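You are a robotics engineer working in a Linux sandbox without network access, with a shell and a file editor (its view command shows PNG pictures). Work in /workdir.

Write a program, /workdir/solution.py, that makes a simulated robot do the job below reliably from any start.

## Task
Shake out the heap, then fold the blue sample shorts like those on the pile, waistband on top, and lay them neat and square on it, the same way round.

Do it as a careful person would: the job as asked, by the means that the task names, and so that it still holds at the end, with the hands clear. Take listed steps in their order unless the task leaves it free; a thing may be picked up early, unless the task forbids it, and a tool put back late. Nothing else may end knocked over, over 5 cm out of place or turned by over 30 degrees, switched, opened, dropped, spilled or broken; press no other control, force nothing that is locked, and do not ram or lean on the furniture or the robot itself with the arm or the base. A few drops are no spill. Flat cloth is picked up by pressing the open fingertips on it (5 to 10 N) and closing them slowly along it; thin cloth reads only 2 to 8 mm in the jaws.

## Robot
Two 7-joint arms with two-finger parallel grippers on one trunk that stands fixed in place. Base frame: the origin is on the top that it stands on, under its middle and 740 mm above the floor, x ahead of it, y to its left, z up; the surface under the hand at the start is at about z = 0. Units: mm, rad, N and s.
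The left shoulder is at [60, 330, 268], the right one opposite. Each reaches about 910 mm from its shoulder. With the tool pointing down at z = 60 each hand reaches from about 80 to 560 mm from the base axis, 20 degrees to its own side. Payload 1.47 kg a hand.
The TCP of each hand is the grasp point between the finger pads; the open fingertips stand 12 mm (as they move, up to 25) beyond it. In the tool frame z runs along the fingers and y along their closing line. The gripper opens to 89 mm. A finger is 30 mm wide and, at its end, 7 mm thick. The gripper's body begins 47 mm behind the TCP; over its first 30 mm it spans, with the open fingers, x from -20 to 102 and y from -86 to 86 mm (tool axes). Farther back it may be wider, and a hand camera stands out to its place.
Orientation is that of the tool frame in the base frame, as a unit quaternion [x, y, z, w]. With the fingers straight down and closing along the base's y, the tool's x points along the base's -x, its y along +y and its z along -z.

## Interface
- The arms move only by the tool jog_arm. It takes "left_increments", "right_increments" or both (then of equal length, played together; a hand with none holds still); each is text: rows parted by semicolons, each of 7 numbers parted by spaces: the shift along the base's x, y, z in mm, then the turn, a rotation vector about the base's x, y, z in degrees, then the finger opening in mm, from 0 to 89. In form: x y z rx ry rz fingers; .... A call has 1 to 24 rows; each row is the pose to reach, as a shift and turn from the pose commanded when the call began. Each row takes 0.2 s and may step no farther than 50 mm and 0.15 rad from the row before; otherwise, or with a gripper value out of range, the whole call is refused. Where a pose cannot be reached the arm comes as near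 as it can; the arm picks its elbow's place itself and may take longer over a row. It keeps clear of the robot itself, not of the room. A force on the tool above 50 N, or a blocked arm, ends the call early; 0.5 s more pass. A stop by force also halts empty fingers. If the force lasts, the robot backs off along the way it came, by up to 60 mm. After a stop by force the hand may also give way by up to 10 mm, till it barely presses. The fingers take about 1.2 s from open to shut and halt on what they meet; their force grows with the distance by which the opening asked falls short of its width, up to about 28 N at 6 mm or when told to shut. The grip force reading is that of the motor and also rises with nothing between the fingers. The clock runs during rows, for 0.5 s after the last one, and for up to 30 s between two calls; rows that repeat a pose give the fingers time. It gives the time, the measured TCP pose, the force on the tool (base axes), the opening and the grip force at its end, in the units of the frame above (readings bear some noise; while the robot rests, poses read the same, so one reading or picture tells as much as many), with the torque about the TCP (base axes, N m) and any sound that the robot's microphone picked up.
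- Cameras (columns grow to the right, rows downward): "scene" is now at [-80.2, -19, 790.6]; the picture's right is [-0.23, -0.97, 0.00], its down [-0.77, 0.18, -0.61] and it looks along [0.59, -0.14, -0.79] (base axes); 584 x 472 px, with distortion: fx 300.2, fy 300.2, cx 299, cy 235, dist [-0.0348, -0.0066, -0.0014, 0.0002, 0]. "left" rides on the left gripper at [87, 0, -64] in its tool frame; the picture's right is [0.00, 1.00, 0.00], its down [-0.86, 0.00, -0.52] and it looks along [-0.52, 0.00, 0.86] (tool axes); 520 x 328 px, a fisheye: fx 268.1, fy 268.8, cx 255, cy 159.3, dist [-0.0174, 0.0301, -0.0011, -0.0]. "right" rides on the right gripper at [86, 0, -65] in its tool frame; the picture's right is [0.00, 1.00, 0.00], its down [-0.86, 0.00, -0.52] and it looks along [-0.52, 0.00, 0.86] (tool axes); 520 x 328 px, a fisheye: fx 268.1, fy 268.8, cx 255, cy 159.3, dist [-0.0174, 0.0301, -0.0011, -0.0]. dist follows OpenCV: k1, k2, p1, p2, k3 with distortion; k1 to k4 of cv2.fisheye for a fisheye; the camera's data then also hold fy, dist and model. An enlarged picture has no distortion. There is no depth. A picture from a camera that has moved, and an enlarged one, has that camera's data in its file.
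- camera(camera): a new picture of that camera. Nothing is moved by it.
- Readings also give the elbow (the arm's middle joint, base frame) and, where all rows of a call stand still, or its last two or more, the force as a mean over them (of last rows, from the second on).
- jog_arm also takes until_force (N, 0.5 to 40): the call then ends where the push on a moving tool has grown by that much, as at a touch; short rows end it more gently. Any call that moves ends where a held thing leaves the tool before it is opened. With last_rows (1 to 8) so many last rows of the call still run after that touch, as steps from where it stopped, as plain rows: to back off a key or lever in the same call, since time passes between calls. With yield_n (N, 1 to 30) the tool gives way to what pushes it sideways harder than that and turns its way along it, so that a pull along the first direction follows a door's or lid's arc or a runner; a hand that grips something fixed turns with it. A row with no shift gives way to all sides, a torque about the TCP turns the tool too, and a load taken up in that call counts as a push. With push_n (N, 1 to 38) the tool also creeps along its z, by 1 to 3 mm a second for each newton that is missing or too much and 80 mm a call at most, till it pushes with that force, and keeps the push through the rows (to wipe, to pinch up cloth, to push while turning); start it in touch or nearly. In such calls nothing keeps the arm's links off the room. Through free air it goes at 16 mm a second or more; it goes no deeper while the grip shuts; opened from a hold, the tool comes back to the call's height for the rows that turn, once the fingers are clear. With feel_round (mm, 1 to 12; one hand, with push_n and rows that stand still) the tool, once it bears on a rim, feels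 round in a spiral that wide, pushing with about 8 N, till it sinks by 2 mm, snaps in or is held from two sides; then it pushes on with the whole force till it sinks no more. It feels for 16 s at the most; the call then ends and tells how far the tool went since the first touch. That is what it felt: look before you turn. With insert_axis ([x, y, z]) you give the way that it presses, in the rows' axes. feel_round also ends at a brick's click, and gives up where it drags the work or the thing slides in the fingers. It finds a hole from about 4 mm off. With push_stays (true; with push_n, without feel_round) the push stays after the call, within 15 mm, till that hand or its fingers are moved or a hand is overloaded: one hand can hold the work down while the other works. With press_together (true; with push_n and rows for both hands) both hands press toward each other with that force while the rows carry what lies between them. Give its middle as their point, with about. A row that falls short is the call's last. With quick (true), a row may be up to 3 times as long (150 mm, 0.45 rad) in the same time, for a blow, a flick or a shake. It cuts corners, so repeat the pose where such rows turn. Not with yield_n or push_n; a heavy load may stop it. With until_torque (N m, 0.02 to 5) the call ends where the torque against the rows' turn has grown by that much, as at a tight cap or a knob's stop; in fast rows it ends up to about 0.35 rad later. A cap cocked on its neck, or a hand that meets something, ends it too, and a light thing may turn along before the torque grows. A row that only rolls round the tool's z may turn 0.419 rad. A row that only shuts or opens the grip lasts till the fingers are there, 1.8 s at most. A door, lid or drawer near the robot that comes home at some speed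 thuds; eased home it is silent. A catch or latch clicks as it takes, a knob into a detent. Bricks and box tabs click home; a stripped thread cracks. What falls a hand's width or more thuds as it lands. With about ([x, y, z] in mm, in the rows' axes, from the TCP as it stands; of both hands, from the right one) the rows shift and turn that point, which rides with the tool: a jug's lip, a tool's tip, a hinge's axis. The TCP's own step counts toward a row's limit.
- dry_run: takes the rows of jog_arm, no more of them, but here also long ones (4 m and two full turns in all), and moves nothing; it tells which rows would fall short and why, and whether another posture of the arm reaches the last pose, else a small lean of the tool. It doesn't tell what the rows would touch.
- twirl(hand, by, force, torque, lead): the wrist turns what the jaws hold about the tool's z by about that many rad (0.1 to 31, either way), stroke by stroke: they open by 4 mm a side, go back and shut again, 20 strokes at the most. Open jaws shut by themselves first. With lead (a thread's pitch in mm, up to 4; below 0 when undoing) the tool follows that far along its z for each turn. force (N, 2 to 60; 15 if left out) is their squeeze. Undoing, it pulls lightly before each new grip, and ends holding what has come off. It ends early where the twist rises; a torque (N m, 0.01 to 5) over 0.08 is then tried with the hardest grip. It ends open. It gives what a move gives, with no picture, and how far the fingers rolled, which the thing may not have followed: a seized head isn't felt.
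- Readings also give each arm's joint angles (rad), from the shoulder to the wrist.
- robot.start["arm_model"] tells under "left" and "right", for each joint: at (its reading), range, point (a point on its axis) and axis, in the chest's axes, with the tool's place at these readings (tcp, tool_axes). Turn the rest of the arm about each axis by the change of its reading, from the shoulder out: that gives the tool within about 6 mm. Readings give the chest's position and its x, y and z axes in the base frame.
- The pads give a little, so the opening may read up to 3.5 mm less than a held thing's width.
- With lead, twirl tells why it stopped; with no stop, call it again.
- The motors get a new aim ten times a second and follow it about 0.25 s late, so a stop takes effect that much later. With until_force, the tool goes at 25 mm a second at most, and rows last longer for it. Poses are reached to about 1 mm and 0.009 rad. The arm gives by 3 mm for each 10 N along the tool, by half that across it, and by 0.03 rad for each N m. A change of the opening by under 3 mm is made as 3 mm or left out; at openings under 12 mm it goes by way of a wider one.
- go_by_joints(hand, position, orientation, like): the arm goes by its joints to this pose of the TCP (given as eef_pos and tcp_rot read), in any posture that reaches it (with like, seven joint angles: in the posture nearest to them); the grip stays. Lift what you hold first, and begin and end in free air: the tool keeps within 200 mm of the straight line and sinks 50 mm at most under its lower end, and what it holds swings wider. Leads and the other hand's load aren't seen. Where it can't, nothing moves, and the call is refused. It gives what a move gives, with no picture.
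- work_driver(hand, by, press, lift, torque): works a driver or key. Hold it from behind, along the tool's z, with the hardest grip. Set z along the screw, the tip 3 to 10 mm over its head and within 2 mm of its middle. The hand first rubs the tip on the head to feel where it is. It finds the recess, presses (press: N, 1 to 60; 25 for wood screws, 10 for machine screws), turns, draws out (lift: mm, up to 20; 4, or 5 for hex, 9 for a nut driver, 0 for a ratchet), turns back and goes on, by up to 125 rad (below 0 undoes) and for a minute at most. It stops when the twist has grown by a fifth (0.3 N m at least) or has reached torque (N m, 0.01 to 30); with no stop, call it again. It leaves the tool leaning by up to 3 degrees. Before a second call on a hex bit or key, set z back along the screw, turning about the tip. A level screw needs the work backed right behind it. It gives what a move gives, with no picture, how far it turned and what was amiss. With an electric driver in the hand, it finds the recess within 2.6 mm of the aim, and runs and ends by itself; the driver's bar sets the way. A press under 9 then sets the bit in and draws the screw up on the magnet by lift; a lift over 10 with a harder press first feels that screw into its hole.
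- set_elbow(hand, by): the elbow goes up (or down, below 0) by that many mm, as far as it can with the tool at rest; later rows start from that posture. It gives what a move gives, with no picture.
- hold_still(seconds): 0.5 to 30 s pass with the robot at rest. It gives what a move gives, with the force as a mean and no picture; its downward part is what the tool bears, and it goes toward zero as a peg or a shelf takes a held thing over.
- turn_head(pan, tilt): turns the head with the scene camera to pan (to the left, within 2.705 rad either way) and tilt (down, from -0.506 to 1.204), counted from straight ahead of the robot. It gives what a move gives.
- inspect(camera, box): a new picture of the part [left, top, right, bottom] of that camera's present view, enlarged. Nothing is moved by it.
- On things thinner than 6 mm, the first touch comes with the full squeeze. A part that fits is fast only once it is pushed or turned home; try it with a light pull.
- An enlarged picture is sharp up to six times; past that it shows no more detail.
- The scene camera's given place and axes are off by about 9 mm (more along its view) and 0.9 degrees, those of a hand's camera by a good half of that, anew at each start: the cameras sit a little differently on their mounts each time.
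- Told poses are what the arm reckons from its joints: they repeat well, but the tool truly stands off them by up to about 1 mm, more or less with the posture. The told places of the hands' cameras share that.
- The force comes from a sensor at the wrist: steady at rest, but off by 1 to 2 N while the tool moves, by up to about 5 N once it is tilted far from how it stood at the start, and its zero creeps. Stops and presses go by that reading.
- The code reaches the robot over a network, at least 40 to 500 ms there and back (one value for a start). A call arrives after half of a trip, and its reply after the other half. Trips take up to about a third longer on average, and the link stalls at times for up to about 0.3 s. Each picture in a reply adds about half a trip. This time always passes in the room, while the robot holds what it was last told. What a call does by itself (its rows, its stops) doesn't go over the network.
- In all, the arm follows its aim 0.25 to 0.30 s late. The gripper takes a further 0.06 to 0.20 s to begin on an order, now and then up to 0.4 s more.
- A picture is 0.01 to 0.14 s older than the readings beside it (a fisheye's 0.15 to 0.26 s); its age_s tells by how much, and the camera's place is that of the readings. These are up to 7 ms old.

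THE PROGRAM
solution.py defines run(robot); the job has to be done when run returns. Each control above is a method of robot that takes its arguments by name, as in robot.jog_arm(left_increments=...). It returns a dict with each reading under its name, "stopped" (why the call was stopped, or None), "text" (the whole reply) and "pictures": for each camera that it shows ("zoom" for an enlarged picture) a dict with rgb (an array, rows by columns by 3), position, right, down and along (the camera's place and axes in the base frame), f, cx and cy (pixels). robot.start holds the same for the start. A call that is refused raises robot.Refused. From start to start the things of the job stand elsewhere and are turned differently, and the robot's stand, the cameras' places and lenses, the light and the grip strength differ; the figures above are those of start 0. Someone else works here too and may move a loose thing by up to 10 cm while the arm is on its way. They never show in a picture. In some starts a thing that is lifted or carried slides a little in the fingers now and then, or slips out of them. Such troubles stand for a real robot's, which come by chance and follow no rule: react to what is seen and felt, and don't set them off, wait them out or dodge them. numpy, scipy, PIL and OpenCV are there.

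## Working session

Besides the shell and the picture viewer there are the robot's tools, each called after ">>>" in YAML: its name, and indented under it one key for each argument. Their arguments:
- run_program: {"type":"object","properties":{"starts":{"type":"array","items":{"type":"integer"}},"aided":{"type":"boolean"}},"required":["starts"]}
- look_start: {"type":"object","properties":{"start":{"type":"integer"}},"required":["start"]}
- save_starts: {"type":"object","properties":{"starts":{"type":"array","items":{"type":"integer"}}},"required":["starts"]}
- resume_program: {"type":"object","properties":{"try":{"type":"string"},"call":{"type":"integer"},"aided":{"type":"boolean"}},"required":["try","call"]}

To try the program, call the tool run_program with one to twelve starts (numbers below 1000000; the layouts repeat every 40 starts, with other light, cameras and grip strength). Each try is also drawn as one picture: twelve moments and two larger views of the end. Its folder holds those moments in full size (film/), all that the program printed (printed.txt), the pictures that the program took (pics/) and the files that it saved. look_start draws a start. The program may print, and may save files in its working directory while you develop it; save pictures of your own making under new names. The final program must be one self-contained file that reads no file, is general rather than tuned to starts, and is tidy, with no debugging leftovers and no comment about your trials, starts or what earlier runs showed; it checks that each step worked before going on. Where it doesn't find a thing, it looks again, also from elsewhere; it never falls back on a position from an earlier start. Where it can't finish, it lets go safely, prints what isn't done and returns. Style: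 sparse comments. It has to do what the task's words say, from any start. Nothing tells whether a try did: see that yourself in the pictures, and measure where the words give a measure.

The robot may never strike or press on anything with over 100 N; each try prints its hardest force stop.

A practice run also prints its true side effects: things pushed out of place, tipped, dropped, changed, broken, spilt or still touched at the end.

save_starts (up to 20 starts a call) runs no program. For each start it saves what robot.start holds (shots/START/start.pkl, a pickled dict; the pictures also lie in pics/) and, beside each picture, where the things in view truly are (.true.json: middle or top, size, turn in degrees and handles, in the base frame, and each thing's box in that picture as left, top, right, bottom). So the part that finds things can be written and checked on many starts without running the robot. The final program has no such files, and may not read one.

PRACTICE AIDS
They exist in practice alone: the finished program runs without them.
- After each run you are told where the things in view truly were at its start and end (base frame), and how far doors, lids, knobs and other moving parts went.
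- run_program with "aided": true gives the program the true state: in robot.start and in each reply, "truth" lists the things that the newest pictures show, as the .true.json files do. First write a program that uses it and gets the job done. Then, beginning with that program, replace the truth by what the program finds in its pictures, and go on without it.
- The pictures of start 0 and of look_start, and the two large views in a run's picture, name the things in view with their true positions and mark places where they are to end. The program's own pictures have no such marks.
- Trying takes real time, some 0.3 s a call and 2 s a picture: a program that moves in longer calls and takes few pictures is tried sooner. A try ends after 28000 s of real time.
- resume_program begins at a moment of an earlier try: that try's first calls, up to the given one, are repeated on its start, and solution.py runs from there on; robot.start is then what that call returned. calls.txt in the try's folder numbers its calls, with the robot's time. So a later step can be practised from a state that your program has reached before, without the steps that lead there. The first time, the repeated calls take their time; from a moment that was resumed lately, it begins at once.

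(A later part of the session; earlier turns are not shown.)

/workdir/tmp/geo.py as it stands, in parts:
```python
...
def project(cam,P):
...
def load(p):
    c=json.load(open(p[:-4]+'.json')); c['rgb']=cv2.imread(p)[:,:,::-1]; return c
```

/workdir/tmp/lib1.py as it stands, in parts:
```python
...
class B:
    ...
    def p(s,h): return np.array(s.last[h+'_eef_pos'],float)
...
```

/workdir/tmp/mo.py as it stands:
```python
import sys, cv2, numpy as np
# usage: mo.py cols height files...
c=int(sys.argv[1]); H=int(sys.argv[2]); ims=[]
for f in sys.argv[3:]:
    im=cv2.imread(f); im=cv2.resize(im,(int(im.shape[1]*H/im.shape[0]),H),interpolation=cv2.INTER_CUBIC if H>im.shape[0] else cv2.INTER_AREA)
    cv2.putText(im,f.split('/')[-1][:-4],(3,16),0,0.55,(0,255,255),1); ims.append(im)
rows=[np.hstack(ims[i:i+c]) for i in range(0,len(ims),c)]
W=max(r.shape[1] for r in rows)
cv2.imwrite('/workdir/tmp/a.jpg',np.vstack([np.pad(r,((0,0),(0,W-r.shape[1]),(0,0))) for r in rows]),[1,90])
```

```bash
cd /workdir; cut -c1-200 runs/011_start0/printed.txt | head -28; python3 tmp/mo.py 3 520 $(ls runs/011_start0/pics/*.png | tail -6); tail -2 runs/011_start0/calls.txt
```

```text
  truth {'centre': [416.0, -211.0, 10.0], 'own_corners': [[156.0, -135.0, 14.0], [489.0, -473.0, 2.0], [619.0, -175.0, 8.0], [446.0, -21.0, 1.0]], 'neck': [498.0, -84.0, 11.0], 'top_z': 46.0, 'lies_op
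l t 110.2 [447. -46.  45.] err [-0. -0. -0.] fl -42 [-0.  0.] F [0.5, 0.1, -0.2] w 59.7 0.0 el 280 [ 1.4  0.6 -0.7  1.9  0.5  0.8 -0.3] 4s
r t 110.2 [ 594. -176.   45.] err [-1.  0. -1.] fl -42 [-0.  0.] F [-0.1, 0.4, 0.0] w 59.7 0.0 el 488 [ 0.3  0.5 -0.   1.9  0.   0.7  1. ] 4s
l t 112.1 [447. -46.   0.] err [ 1.  0. 24.] fl -42 [-0. -0.] F [1.2, 0.7, 1.7] w 59.7 0.0 el 279 [ 1.4  0.7 -0.6  1.9  0.6  0.8 -0.3] 8s
    ["stopped in row 4 (left hand): the force on the tool changed by as much as was asked; the commanded pose now lies on the row's line, as far along as the tool got"]
r t 114.0 [ 594. -176.    0.] err [ 0.  0. 23.] fl -42 [-0.  0.] F [0.1, 0.3, 1.1] w 59.7 0.1 el 479 [ 0.3  0.6 -0.   1.9  0.   0.7  1. ] 11s
    ["stopped in row 4 (right hand): the force on the tool changed by as much as was asked; the commanded pose now lies on the row's line, as far along as the tool got"]
l t 118.7 [448. -46.  24.] err [ 1. -2.  4.] fl -42 [-0. -1.] F [0.5, -1.2, 6.5] w 9.0 23.6 el 279 [ 1.4  0.6 -0.6  1.9  0.6  0.8 -0.3] 34s
r t 118.7 [ 594. -176.   23.] err [ 0. -0.  3.] fl -42 [ 0. -0.] F [-2.0, -0.4, 7.2] w 3.9 28.1 el 480 [ 0.3  0.6 -0.   1.9  0.   0.7  1. ] 34s
l t 120.2 [419. -78. 177.] err [-1.  2. -4.] fl -42 [-0. -0.] F [0.4, 0.2, -0.6] w 9.0 22.6 el 264 [ 1.5  0.4 -0.8  1.8  0.3  1.1 -0.1] 11s
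r t 120.2 [ 564. -206.  176.] err [-1. -0. -4.] fl -42 [-0.  0.] F [-0.1, 0.5, -0.2] w 3.9 27.9 el 559 [ 0.3  0.2 -0.   1.9  0.   1.   1. ] 11s
l t 122.2 [421. -86. 470.] err [ 1. -1. -0.] fl -45 [ 6. -7.] F [5.5, -4.9, -1.2] w 8.6 22.4 el 238 [ 1.4  0.3 -0.8  1.   0.3  1.7 -0.1] 15s
r t 122.2 [ 577. -242.  470.] err [-2.  4.  0.] fl -45 [4. 1.] F [-5.3, 5.4, -1.4] w 3.9 28.5 el 556 [ 0.2  0.2 -0.1  1.   0.   1.8  0.9] 15s
l t 123.1 [415. -81. 470.] err [ 3. -1.  2.] fl -45 [ 7. -7.] F [14.5, -13.3, -1.2] w 8.6 22.1 el 235 [ 1.4  0.3 -0.8  1.1  0.2  1.7 -0.1] 5s
r t 123.1 [ 581. -244.  470.] err [-3.  7.  1.] fl -44 [5. 2.] F [-14.2, 13.5, -0.9] w 3.9 27.9 el 561 [ 0.2  0.2 -0.1  1.1  0.   1.7  0.9] 5s
  truth {'centre': [502.0, -169.0, 285.0], 'own_corners': [[385.0, -137.0, 82.0], [570.0, -319.0, 94.0], [590.0, -247.0, 460.0], [443.0, -62.0, 435.0]], 'neck': [550.0, -121.0, 407.0], 'top_z': 477.0,
  truth {'centre': [501.0, -170.0, 285.0], 'own_corners': [[380.0, -142.0, 84.0], [570.0, -320.0, 94.0], [590.0, -247.0, 460.0], [442.0, -62.0, 434.0]], 'neck': [549.0, -121.0, 406.0], 'top_z': 477.0,
l t 126.4 [418. -83. 471.] err [ 0.  3. 52.] fl -45 [ 6. -7.] F [9.8, -8.3, -1.4] w 3.5 9.0 el 206 [ 1.   0.6 -0.7  0.4  0.5  2.1 -0.1] 13s
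r t 126.4 [ 578. -237.  472.] err [ 6. -1. 45.] fl -44 [6. 1.] F [-9.1, 9.1, -0.7] w 3.9 27.7 el 495 [ 0.2  0.6 -0.1  0.4  0.   2.1  0.9] 13s
    ['left hand out of reach, approached as far as the arm can: row 2 (row 2: the arm is stretched; short by 7.0 mm and 0.0 rad)', 'right hand out of reach, approached as far as the arm can: row 2 (ro
  truth {'centre': [519.0, -153.0, 332.0], 'own_corners': [[407.0, -77.0, 125.0], [600.0, -289.0, 133.0], [596.0, -248.0, 505.0], [442.0, -59.0, 492.0]], 'neck': [557.0, -119.0, 461.0], 'top_z': 522.0
  truth {'centre': [518.0, -153.0, 332.0], 'own_corners': [[403.0, -77.0, 126.0], [598.0, -286.0, 133.0], [596.0, -248.0, 505.0], [442.0, -58.0, 491.0]], 'neck': [555.0, -118.0, 462.0], 'top_z': 522.0
111.44973787650191
l t 128.7 [492. -89. 470.] err [-2.  1.  0.] fl -90 [ 12. -12.] F [0.8, -3.1, -0.8] w 3.5 9.0 el 226 [ 1.3  0.4 -0.7  1.1  0.3  1.5 -0.9] 13s
r t 128.7 [ 492. -310.  470.] err [ 4. -4. -2.] fl -90 [-0. -0.] F [-0.1, 3.2, -0.9] w 3.9 27.9 el 625 [ 0.2 -0.  -0.2  1.4 -0.   1.8  1.6] 13s
l t 134.2 [408.  -0.  35.] err [-1. -1.  2.] fl -135 [ 0. -1.] F [-2.2, -2.3, -0.1] w 3.5 8.4 el 245 [ 1.3  0.4 -0.5  2.2  0.4  0.6 -1.9] 30s
r t 134.2 [ 250. -158.   35.] err [ 2. -0.  2.] fl -135 [-6. -6.] F [2.5, 2.1, 1.3] w 3.9 28.0 el 656 [ 0.4 -0.2  0.3  2.9  0.1  0.6  3. ] 30s
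l t 135.7 [407.  -1.  37.] err [ 1.  2. -1.] fl -135 [ 0. -0.] F [0.1, 0.1, -0.3] w 49.9 0.1 el 245 [ 1.3  0.4 -0.5  2.2  0.4  0.6 -1.9] 7s
81 140.3 s camera
82 140.4 s inspect
```

View /workdir/tmp/a.jpg

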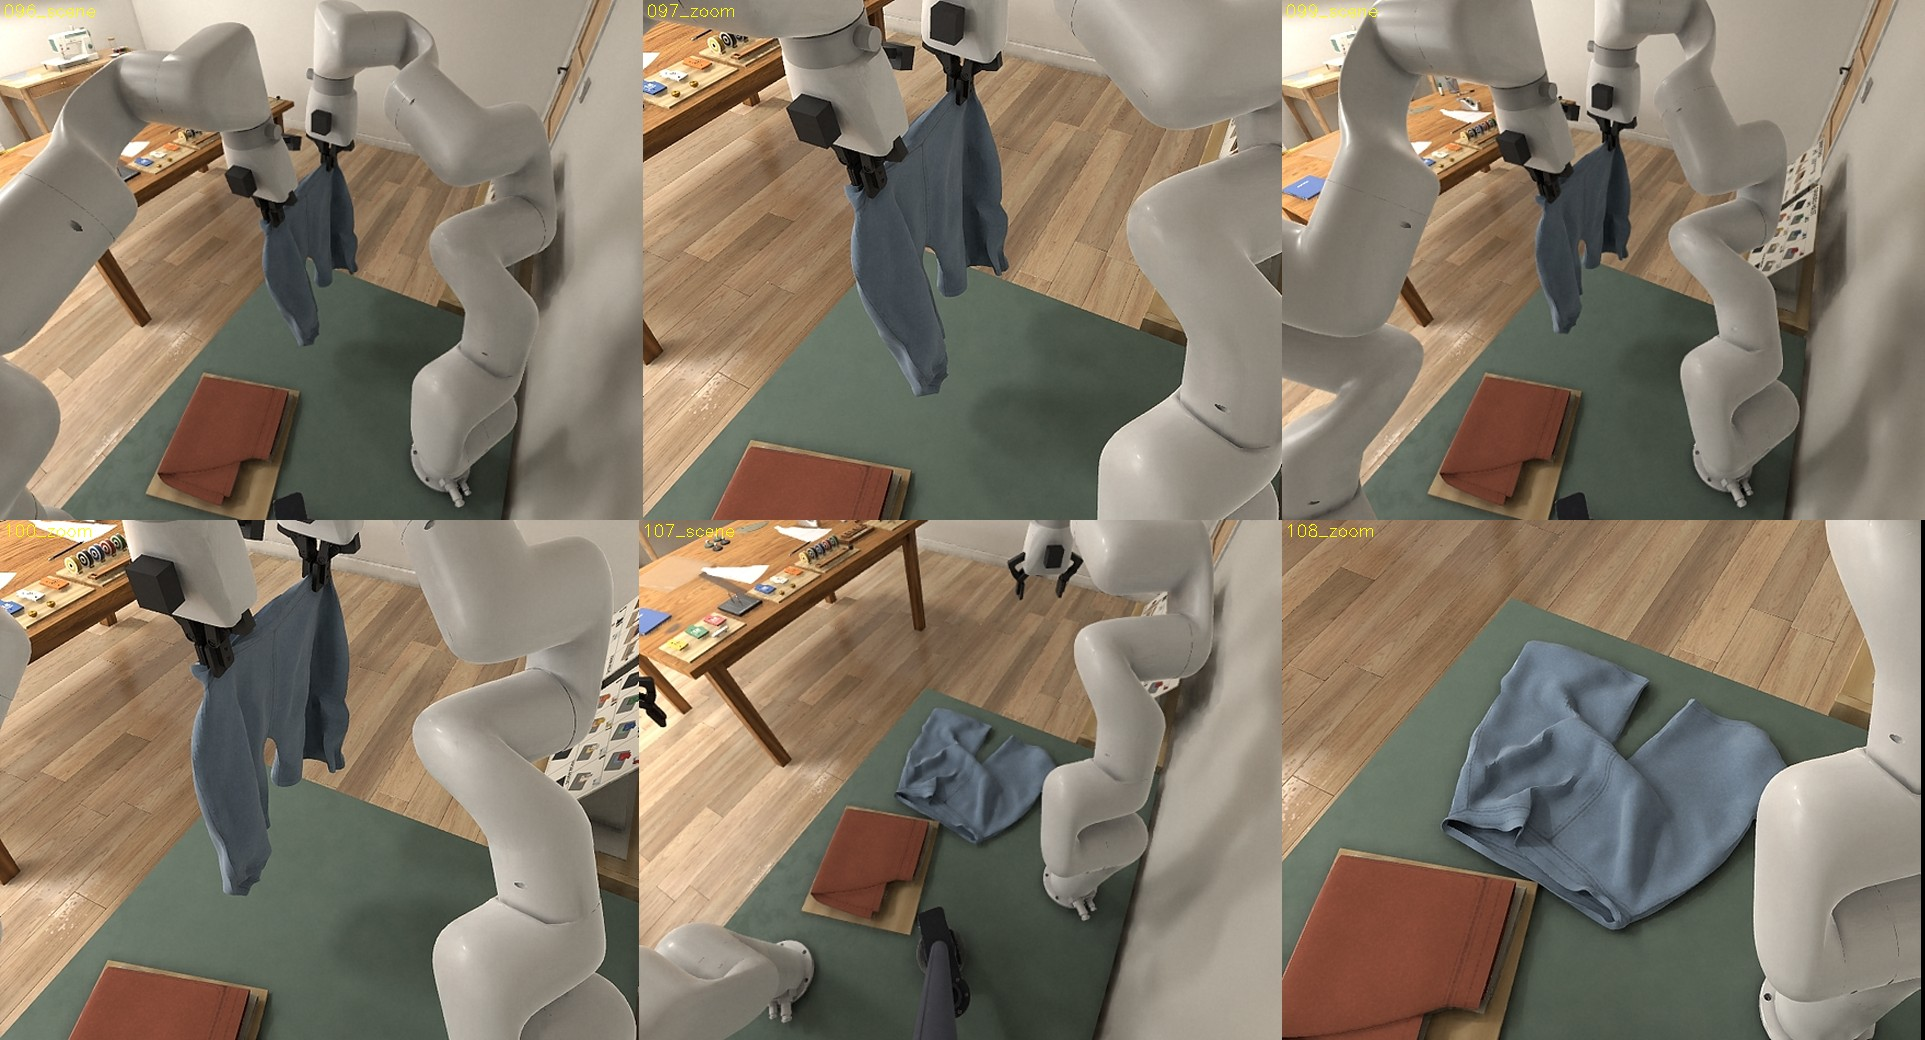

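```bash
cd /workdir; cat > tmp/rv.py <<'E'
import sys; sys.path.insert(0,'/workdir/tmp')
from geo import *
def rectv(cam,c,z=8,half=330,res=0.7,marks=(),gain=1.3):
    xs=np.arange(c[0]+half,c[0]-half,-res); ys=np.arange(c[1]+half,c[1]-half,-res)
    X,Y=np.meshgrid(xs,ys,indexing='ij')
    uv=project(cam,np.stack([X,Y,np.full(X.shape,z)],-1)).astype(np.float32)
    im=cv2.remap(cam['rgb'][:,:,::-1].copy(),uv[...,0],uv[...,1],cv2.INTER_CUBIC)
    im=np.clip(im*gain,0,255).astype(np.uint8)
    px=lambda p:(int((c[1]+half-p[1])/res),int((c[0]+half-p[0])/res))
    for x in range(-1000,1001,100):
        for y in range(-1000,1001,100): cv2.circle(im,px((x,y)),2,(0,255,255),-1)
    for m in marks: cv2.circle(im,px(m),5,(0,0,255),2)
    return im
if __name__=='__main__':
    a=rectv(load('runs/010_start0/pics/083_zoom.png'),(416,-211),marks=[[156.0, -135.0, 14.0], [489.0, -473.0, 2.0], [619.0, -175.0, 8.0], [446.0, -21.0, 1.0],[498,-84]])
    b=rectv(load('runs/011_start0/pics/108_zoom.png'),(416,-211),marks=[[658.0, -168.0, 2.0], [384.0, -391.0, 2.0], [225.0, -146.0, 15.0], [405.0, -6.0, 21.0],[339,-70]])
    cv2.imwrite('tmp/a.jpg',np.hstack([a,b]))
E
python3 tmp/rv.py
```

```text
(no output)
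```

View /workdir/tmp/a.jpg

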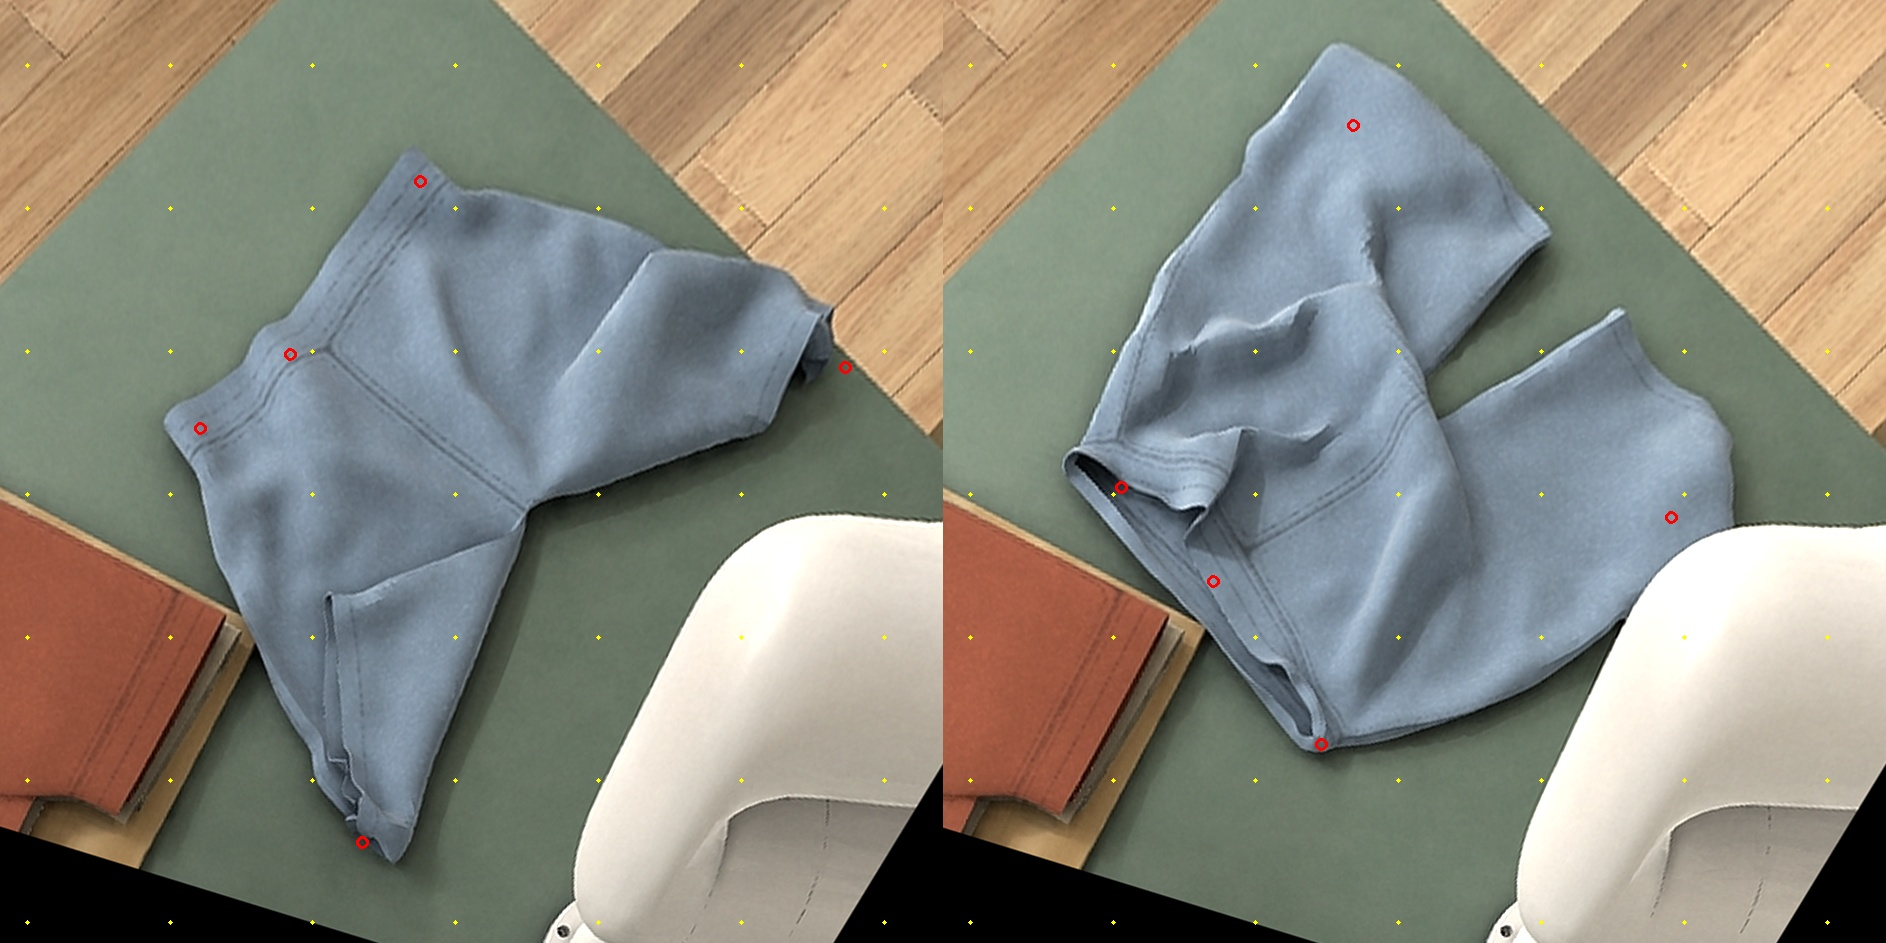

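```bash
cd /workdir; ls; ls tmp runs; cat tmp/lib1.py
```

```text
pics
runs
shots
solution.py
start0
tmp
runs:
002_start1
004_start3
005_start0
005_start1
005_start2
006_start0
007_start0
008_start0
009_start1
009_start2
010_start0
011_start0

tmp:
a.jpg
geo.py
kin.py
lib0.py
lib1.py
m0.jpg
m12.jpg
m2.py
m24.jpg
m36.jpg
mo.py
mont.py
p1.py
rv.py
import numpy as np, cv2, time
from scipy.spatial.transform import Rotation as Rot
HANDS=('left','right')
SH={'left':np.array([60,330,268.]),'right':np.array([60,-330,268.])}
UP=np.array([0,0,1.])
def unit(v): v=np.asarray(v,float); return v/(np.linalg.norm(v)+1e-9)
def heading(v): return float(np.degrees(np.arctan2(v[1],v[0])))
def way(deg): a=np.radians(deg); return np.array([np.cos(a),np.sin(a),0])
def wrap(a,per=360): return (a+per/2)%per-per/2
def azi(h,p): return heading(np.asarray(p)[:2]-SH[h][:2])
def aim(lean):
    t=np.radians(np.linalg.norm(lean)); return np.sin(t)*unit(lean)-np.cos(t)*UP
def frame(face,lean):
    m=way(face)
    return (Rot.from_rotvec(np.cross(lean,UP),degrees=True)*Rot.from_matrix(np.column_stack([m,np.cross(m,UP),-UP]))).as_matrix()
def arm_shape(h,p,lean):
    z=aim(lean); flange=np.asarray(p)-247*z
    out=way(azi(h,flange)); side=np.cross(UP,out)
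    wrist=flange-76*unit(np.cross(z,side))
    d=wrist-SH[h]; L=np.linalg.norm(d)
    el=np.arctan2(d[2],np.hypot(d[0],d[1]))+np.arccos(np.clip((297.7**2+L*L-351.2**2)/(2*297.7*L),-1,1))
    return L,SH[h]+297.7*(np.cos(el)*way(heading(d))+np.sin(el)*UP)
class B:
    def __init__(s,robot,K,ang):
        s.r=robot; s.last=robot.start; s.K=np.r_[K,0]; s.e1=way(ang); s.e2=way(ang+90); s.ang=ang
        s.w={h:(89 if robot.start[h+'_width']>80 else 0 if robot.start[h+'_width']<20 else robot.start[h+'_width']) for h in HANDS}
    def T(s,a,c,z=0): return s.K+a*s.e1+c*s.e2+z*UP
    def p(s,h): return np.array(s.last[h+'_eef_pos'],float)
    def q(s,h): return Rot.from_quat(s.last[h+'_tcp_rot'])
    def face_lean(s,h):
        R=s.q(h).as_matrix(); z=R[:,2]; lean=unit(z*[1,1,0])*np.degrees(np.arccos(np.clip(-z[2],-1,1)))
        return heading(Rot.from_rotvec(np.cross(lean,UP),degrees=True).inv().apply(R[:,0])),lean
    def fit_lean(s,h,p,lean=0,along=None):
        best=None; m=way(azi(h,p) if along is None else along)
        for t in sorted(np.arange(-60,96,1.5),key=abs):
            t=lean+t*m
            L,e=arm_shape(h,p,t)
            bad=max(0,L-620)+max(0,(e-s.K)@s.e2-660)+max(0,215-L)
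            if bad==0: return t
            if best is None or bad<best[0]: best=bad,t
        print('no lean',h,p,best); return best[1]
    def jog(s,paths,**kw):
        n=len(next(iter(paths.values())))
        for i in range(0,n,24):
            a={h+'_increments':';'.join(' '.join('%.2f'%v for v in [*(p-s.p(h)),*(q*s.q(h).inv()).as_rotvec(degrees=True),w]) for p,q,w in pa[i:i+24]) for h,pa in paths.items()}
            t=time.time(); s.last=r=s.r.jog_arm(**a,**kw)
            for h,pa in paths.items():
                p,q,s.w[h]=pa[i:i+24][-1]
                print(h[0],'t %.1f'%r['clock'],p.round(),'err',(s.p(h)-p).round(),'fl',round(s.face_lean(h)[0]),s.face_lean(h)[1][:2].round(),'F',r[h+'_contact_force'],'w',r[h+'_width'],r[h+'_grip_force'],'el %.0f'%((np.array(r[h+'_elbow'])-s.K)@s.e2),np.round(r[h+'_joint angles'],1),'%.0fs'%(time.time()-t))
            ex=[l for l in r['text'].split('\n') if not l.startswith(('left_','right_','chest','head','clock','left joints','right joints','stops so','hardest','truth'))]
            if ex: print('   ',str(ex)[:400])
            if r['stopped']: break
        return s.last
    def move(s,step=45,hold=0,kw={},**tg):
        # tg: hand -> list of (p, face, lean, w); None keeps
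        tg={h:(v if isinstance(v,list) else [v]) for h,v in tg.items()}
        cur={h:(s.p(h),*s.face_lean(h),s.w[h]) for h in tg}
        prev={h:(s.p(h),s.q(h)) for h in tg}
        paths={h:[] for h in tg}
        for k in range(len(next(iter(tg.values())))):
            nxt={}
            for h in tg:
                p,f,l,w=[c if v is None else v for v,c in zip(tg[h][k],cur[h])]
                p=np.array(p,float); a=azi(h,p); a0=azi(h,cur[h][0])
                f=a+wrap(f-a); cur[h]=(cur[h][0],a0+wrap(cur[h][1]-a0),*cur[h][2:])
                nxt[h]=(p,f,s.fit_lean(h,p,l),w)
            n=max(1,*(int(np.ceil(np.linalg.norm(nxt[h][0]-cur[h][0])/step)) for h in tg))
            for t in np.arange(1,n+1)/n:
                mid={}
                for h in tg:
                    p,f,l=[a+(c-a)*t for a,c in zip(cur[h][:3],nxt[h][:3])]
                    mid[h]=p,Rot.from_matrix(frame(f,s.fit_lean(h,p,l)))
                m=max(1,*(int(np.ceil((mid[h][1]*prev[h][1].inv()).magnitude()/(0.4 if kw.get('quick') else 0.135))) for h in tg))
                for h in tg:
                    rv=(mid[h][1]*prev[h][1].inv()).as_rotvec()
                    paths[h]+=[(prev[h][0]+(mid[h][0]-prev[h][0])*u,Rot.from_rotvec(rv*u)*prev[h][1],nxt[h][3]) for u in np.arange(1,m+1)/m]
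                prev=mid
            cur=nxt
        for h in tg: paths[h]+=paths[h][-1:]*hold
        return s.jog(paths,**kw)
    def outward(s,h,p,face): a=azi(h,p); return a+wrap(face-a,180)
    def park(s,hs=HANDS):
        P={'right':np.array([640,-440,380.]),'left':np.array([450,420,380.])}
        s.move(step=120,kw=dict(quick=True),hold=1,**{h:[(s.p(h)*[1,1,0]+[0,0,max(170,s.p(h)[2])],None,None,None),(P[h],azi(h,P[h]),0,89)] for h in hs})
    def pinch(s,tg,w=55,push=7):
        f={h:s.outward(h,p,d+90) for h,(p,d) in tg.items()}
        s.move(**{h:[([*tg[h][0][:2],z],f[h],s.fit_lean(h,[*tg[h][0][:2],min(z,60)],0,f[h]),w) for z in (130,45)] for h in tg})
        for h in tg: s.move(step=10,kw=dict(until_force=4),**{h:([*tg[h][0][:2],0],None,None,w)})
        s.jog({h:[(s.p(h),s.q(h),x) for x in list(np.linspace(w,0,7))+[0,0]] for h in tg},push_n=push)
    def grip(s,hs,w): s.jog({h:[(s.p(h),s.q(h),w)] for h in hs})
def truth(r):
    for t in r.get('truth',[]):
        if 'blue' in t['name']: print('  truth',{k:t[k] for k in ('centre','own_corners','neck','top_z','lies_open')}); return t
def look(b,c='scene'): return truth(b.r.camera(camera=c))
def zoom(b,box,c='scene'): return truth(b.r.inspect(camera=c,box=box))
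```

```bash
cd /workdir; cat tmp/geo.py tmp/rv.py tmp/mo.py tmp/kin.py; diff solution.py tmp/lib1.py
```

```text
import numpy as np, cv2, pickle, json
def project(cam,P):
    P=np.asarray(P,float); d=P-np.array(cam['position'])
    x=d@np.array(cam['right']); y=d@np.array(cam['down']); z=d@np.array(cam['along'])
    k=cam.get('dist'); f=cam['f']; fy=cam.get('fy',f)
    if cam.get('model')=='fisheye':
        r=np.hypot(x,y)+1e-9; t=np.arctan2(r,z); t2=t*t
        td=t*(1+t2*(k[0]+t2*(k[1]+t2*(k[2]+t2*k[3]))))
        a=x/r*td; b=y/r*td; ok=t<1.4
    else:
        zz=np.maximum(z,1e-3); a=x/zz; b=y/zz; r2=a*a+b*b; ok=(z>1)&(r2<3)
        if k is not None:
            g=1+r2*(k[0]+r2*(k[1]+r2*k[4]))
            a,b=a*g+2*k[2]*a*b+k[3]*(r2+2*a*a), b*g+k[2]*(r2+2*b*b)+2*k[3]*a*b
    u=np.where(ok,f*a+cam['cx'],-1e4); v=np.where(ok,fy*b+cam['cy'],-1e4)
    return np.stack([u,v],-1)
def top(cam,z=0,xr=(-300,800),yr=(-600,700),res=2,grid=True):
    xs=np.arange(xr[1],xr[0],-res); ys=np.arange(yr[1],yr[0],-res)
    X,Y=np.meshgrid(xs,ys,indexing='ij')
    uv=project(cam,np.stack([X,Y,np.full(X.shape,z)],-1)).astype(np.float32)
    im=cv2.remap(cam['rgb'][:,:,::-1].copy(),uv[...,0],uv[...,1],cv2.INTER_CUBIC)
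    if grid:
        for x in range(-1000,1001,100):
            for y in range(-1000,1001,100):
                c=(int((yr[1]-y)/res),int((xr[1]-x)/res))
                cv2.circle(im,c,4 if x==0 and y==0 else 1,(0,255,255),-1)
    return im
def load(p):
    c=json.load(open(p[:-4]+'.json')); c['rgb']=cv2.imread(p)[:,:,::-1]; return c
import sys; sys.path.insert(0,'/workdir/tmp')
from geo import *
def rectv(cam,c,z=8,half=330,res=0.7,marks=(),gain=1.3):
    xs=np.arange(c[0]+half,c[0]-half,-res); ys=np.arange(c[1]+half,c[1]-half,-res)
    X,Y=np.meshgrid(xs,ys,indexing='ij')
    uv=project(cam,np.stack([X,Y,np.full(X.shape,z)],-1)).astype(np.float32)
    im=cv2.remap(cam['rgb'][:,:,::-1].copy(),uv[...,0],uv[...,1],cv2.INTER_CUBIC)
    im=np.clip(im*gain,0,255).astype(np.uint8)
    px=lambda p:(int((c[1]+half-p[1])/res),int((c[0]+half-p[0])/res))
    for x in range(-1000,1001,100):
        for y in range(-1000,1001,100): cv2.circle(im,px((x,y)),2,(0,255,255),-1)
    for m in marks: cv2.circle(im,px(m),5,(0,0,255),2)
    return im
if __name__=='__main__':
    a=rectv(load('runs/010_start0/pics/083_zoom.png'),(416,-211),marks=[[156.0, -135.0, 14.0], [489.0, -473.0, 2.0], [619.0, -175.0, 8.0], [446.0, -21.0, 1.0],[498,-84]])
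    b=rectv(load('runs/011_start0/pics/108_zoom.png'),(416,-211),marks=[[658.0, -168.0, 2.0], [384.0, -391.0, 2.0], [225.0, -146.0, 15.0], [405.0, -6.0, 21.0],[339,-70]])
    cv2.imwrite('tmp/a.jpg',np.hstack([a,b]))
import sys, cv2, numpy as np
# usage: mo.py cols height files...
c=int(sys.argv[1]); H=int(sys.argv[2]); ims=[]
for f in sys.argv[3:]:
    im=cv2.imread(f); im=cv2.resize(im,(int(im.shape[1]*H/im.shape[0]),H),interpolation=cv2.INTER_CUBIC if H>im.shape[0] else cv2.INTER_AREA)
    cv2.putText(im,f.split('/')[-1][:-4],(3,16),0,0.55,(0,255,255),1); ims.append(im)
rows=[np.hstack(ims[i:i+c]) for i in range(0,len(ims),c)]
W=max(r.shape[1] for r in rows)
cv2.imwrite('/workdir/tmp/a.jpg',np.vstack([np.pad(r,((0,0),(0,W-r.shape[1]),(0,0))) for r in rows]),[1,90])
import numpy as np, pickle
from scipy.spatial.transform import Rotation as Rot
from scipy.optimize import least_squares
M=pickle.load(open('/workdir/shots/0/start.pkl','rb'))['arm_model']
def fk(h,q):
    m=M[h]; R=Rot.identity(); t=np.zeros(3); pts=[]
    for i in range(7):
        p=np.array(m['point'][i]); a=np.array(m['axis'][i]); a=a/np.linalg.norm(a)
        pts.append(R.apply(p)+t+[0,0,268])
        r=Rot.from_rotvec(a*(q[i]-m['at'][i]))
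        t=R.apply(p-r.apply(p))+t; R=R*r
    return R.apply(m['tcp'])+t+[0,0,268], R*Rot.from_matrix(np.array(m['tool_axes']).T), np.array(pts)
def tool(yaw,az=0,tilt=0):
    a=np.radians(az)
    return Rot.from_rotvec(np.radians(tilt)*np.array([np.sin(a),-np.cos(a),0]))*Rot.from_euler('z',yaw,degrees=True)*Rot.from_quat([0,1,0,0])
SH={'left':np.array([60,330]),'right':np.array([60,-330])}
def azi(h,p): d=np.array(p[:2])-SH[h]; return np.degrees(np.arctan2(d[1],d[0]))
def ik(h,p,R):
    q0=np.array([np.radians(azi(h,p))*(1 if h=='right' else -1),0,0,1.5,0,1.0,0])
    def f(q):
        P,Q,_=fk(h,q); return np.r_[P-p,(Q*R.inv()).as_rotvec()*300,q[2]*2]
    rg=np.array(M[h]['range']); r=least_squares(f,q0,bounds=(rg[:,0],rg[:,1]))
    return r.x,np.linalg.norm(r.fun[:6]),fk(h,r.x)[2]
if __name__=='__main__':
    np.set_printoptions(precision=2,suppress=True)
    for h,p,t in [('right',[400,-500,350],0),('right',[450,-150,10],0),('right',[200,-150,10],0),('right',[430,-130,700],45),('right',[430,-130,700],60),('right',[430,-130,780],90),('right',[430,-130,180],90),('right',[520,-130,180],90),('right',[330,-150,180],90),('right',[330,-150,700],45),('right',[330,-150,400],0),
       ('left',[430,-130,180],90),('left',[430,-130,780],90),('left',[430,-130,700],70),('left',[520,-130,780],90),('left',[550,-300,10],30),('left',[550,-200,10],0),('left',[400,400,350],0)]:
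        a=azi(h,p); q,e,pts=ik(h,np.array(p,float),tool(a+180,a,t))
        print(h,p,t,'err %.1f'%e,q,'elbow',pts[3].round(),'wrist',pts[5].round())
96,116d95
< def run(robot):
<     b=B(robot,[817,-157],135); T=b.T
<     oc=np.array(look(b)['own_corners']); R,L=oc[2],oc[3]; u=unit((L-R)*[1,1,0]); v=np.cross(UP,u)
<     b.pinch({'left':(L-u*18+v*18,heading(v)),'right':(R+u*18+v*18,heading(v))},w=60)
<     b.move(left=(b.p('left')+[-30,-30,150],None,None,0),right=(b.p('right')+[-30,-30,150],None,None,0))
<     b.move(left=(T(330,230,470),-45,0,0),right=(T(110,230,470),-45,0,0))
<     for i in range(3):
<         b.move(step=8,left=(b.p('left')+b.e1*9,None,None,0),right=(b.p('right')-b.e1*9,None,None,0))
<         if np.linalg.norm(np.array(b.last['left_contact_force'])[:2]-b.last['right_contact_force'][:2])>6: break
<     robot.turn_head(pan=-0.3,tilt=0.75)
<     look(b); zoom(b,[150,100,450,380])
<     b.jog({h:[(b.p(h)+b.e2*x+z*UP,b.q(h),0) for x,z in ((-40,-30),(0,60),(40,-30),(0,60),(-40,-30),(0,60),(0,0),(0,0))] for h in HANDS},quick=True)
<     look(b); zoom(b,[150,100,450,380])
<     d=np.linalg.norm(b.p('left')-b.p('right'))/2-3; print(d)
<     b.move(left=(T(200+d*.7,260-d*.7,470),-90,0,0),right=(T(200-d*.7,260+d*.7,470),-90,0,0))
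<     pa=((100,440),(60,385),(400,35))
<     b.move(left=[(T(a,290-d,z),-135,0,0) for a,z in pa],right=[(T(a,290+d,z),-135,0,0) for a,z in pa])
<     b.grip(HANDS,50)
<     b.park()
<     robot.turn_head(pan=-0.3,tilt=0.98)
<     t=look(b); zoom(b,[180,120,420,340])
```

```bash
cd /workdir; ls runs/011_start0 runs/011_start0/pics runs/010_start0/pics | head -120; cat shots/0/pics/*scene*.true.json | head -60; ls shots/0/pics
```

```text
runs/010_start0/pics:
058_zoom.json
058_zoom.png
069_scene.json
069_scene.png
070_zoom.json
070_zoom.png
073_scene.json
073_scene.png
074_zoom.json
074_zoom.png
082_scene.json
082_scene.png
083_zoom.json
083_zoom.png

runs/011_start0:
calls.txt
film
film.png
pics
printed.txt
solution.py

runs/011_start0/pics:
084_zoom.json
084_zoom.png
085_scene.json
085_scene.png
096_scene.json
096_scene.png
097_zoom.json
097_zoom.png
099_scene.json
099_scene.png
100_zoom.json
100_zoom.png
107_scene.json
107_scene.png
108_zoom.json
108_zoom.png
{"time_s": 0.0, "things": [{"name": "blue sample shorts", "centre": [486.0, -188.0, 32.0], "corners": [[540.0, -95.0, 9.0], [365.0, -119.0, 14.0], [476.0, -296.0, 73.0], [583.0, -251.0, 6.0]], "top_z": 105.0, "own_corners": [[429.0, -188.0, 1.0], [538.0, -258.0, 2.0], [548.0, -199.0, 2.0], [459.0, -96.0, 1.0]], "lies_open": 0.23, "neck": [565.0, -115.0, 4.0], "box": [275, 206, 342, 272]}, {"name": "folded shorts", "centre": [239.0, 113.0, 30.0], "size": [259.0, 230.0, 16.0], "yaw": 153.0, "tilt": 0, "foot_top_z": [22.0, 38.0], "box": [162, 277, 275, 381]}, {"name": "folded shorts", "centre": [242.0, 105.0, 14.0], "size": [259.0, 230.0, 16.0], "yaw": 151.0, "tilt": 0, "foot_top_z": [6.0, 22.0], "box": [208, 277, 279, 381]}, {"name": "sample board", "centre": [241.0, 107.0, 3.0], "size": [280.0, 260.0, 6.0], "yaw":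 152.0, "tilt": 0, "foot_top_z": [0.0, 6.0], "box": [152, 274, 285, 398]}, {"name": "graded nest leaflet", "centre": [541.0, -827.0, 120.0], "size": [380.0, 178.0, 239.0], "yaw": 135.0, "tilt": 0, "foot_top_z": [0.0, 239.0], "box": [445, 162, 514, 186]}]}000_left.json
000_left.png
000_left.true.json
000_right.json
000_right.png
000_right.true.json
000_scene.json
000_scene.png
000_scene.true.json
```

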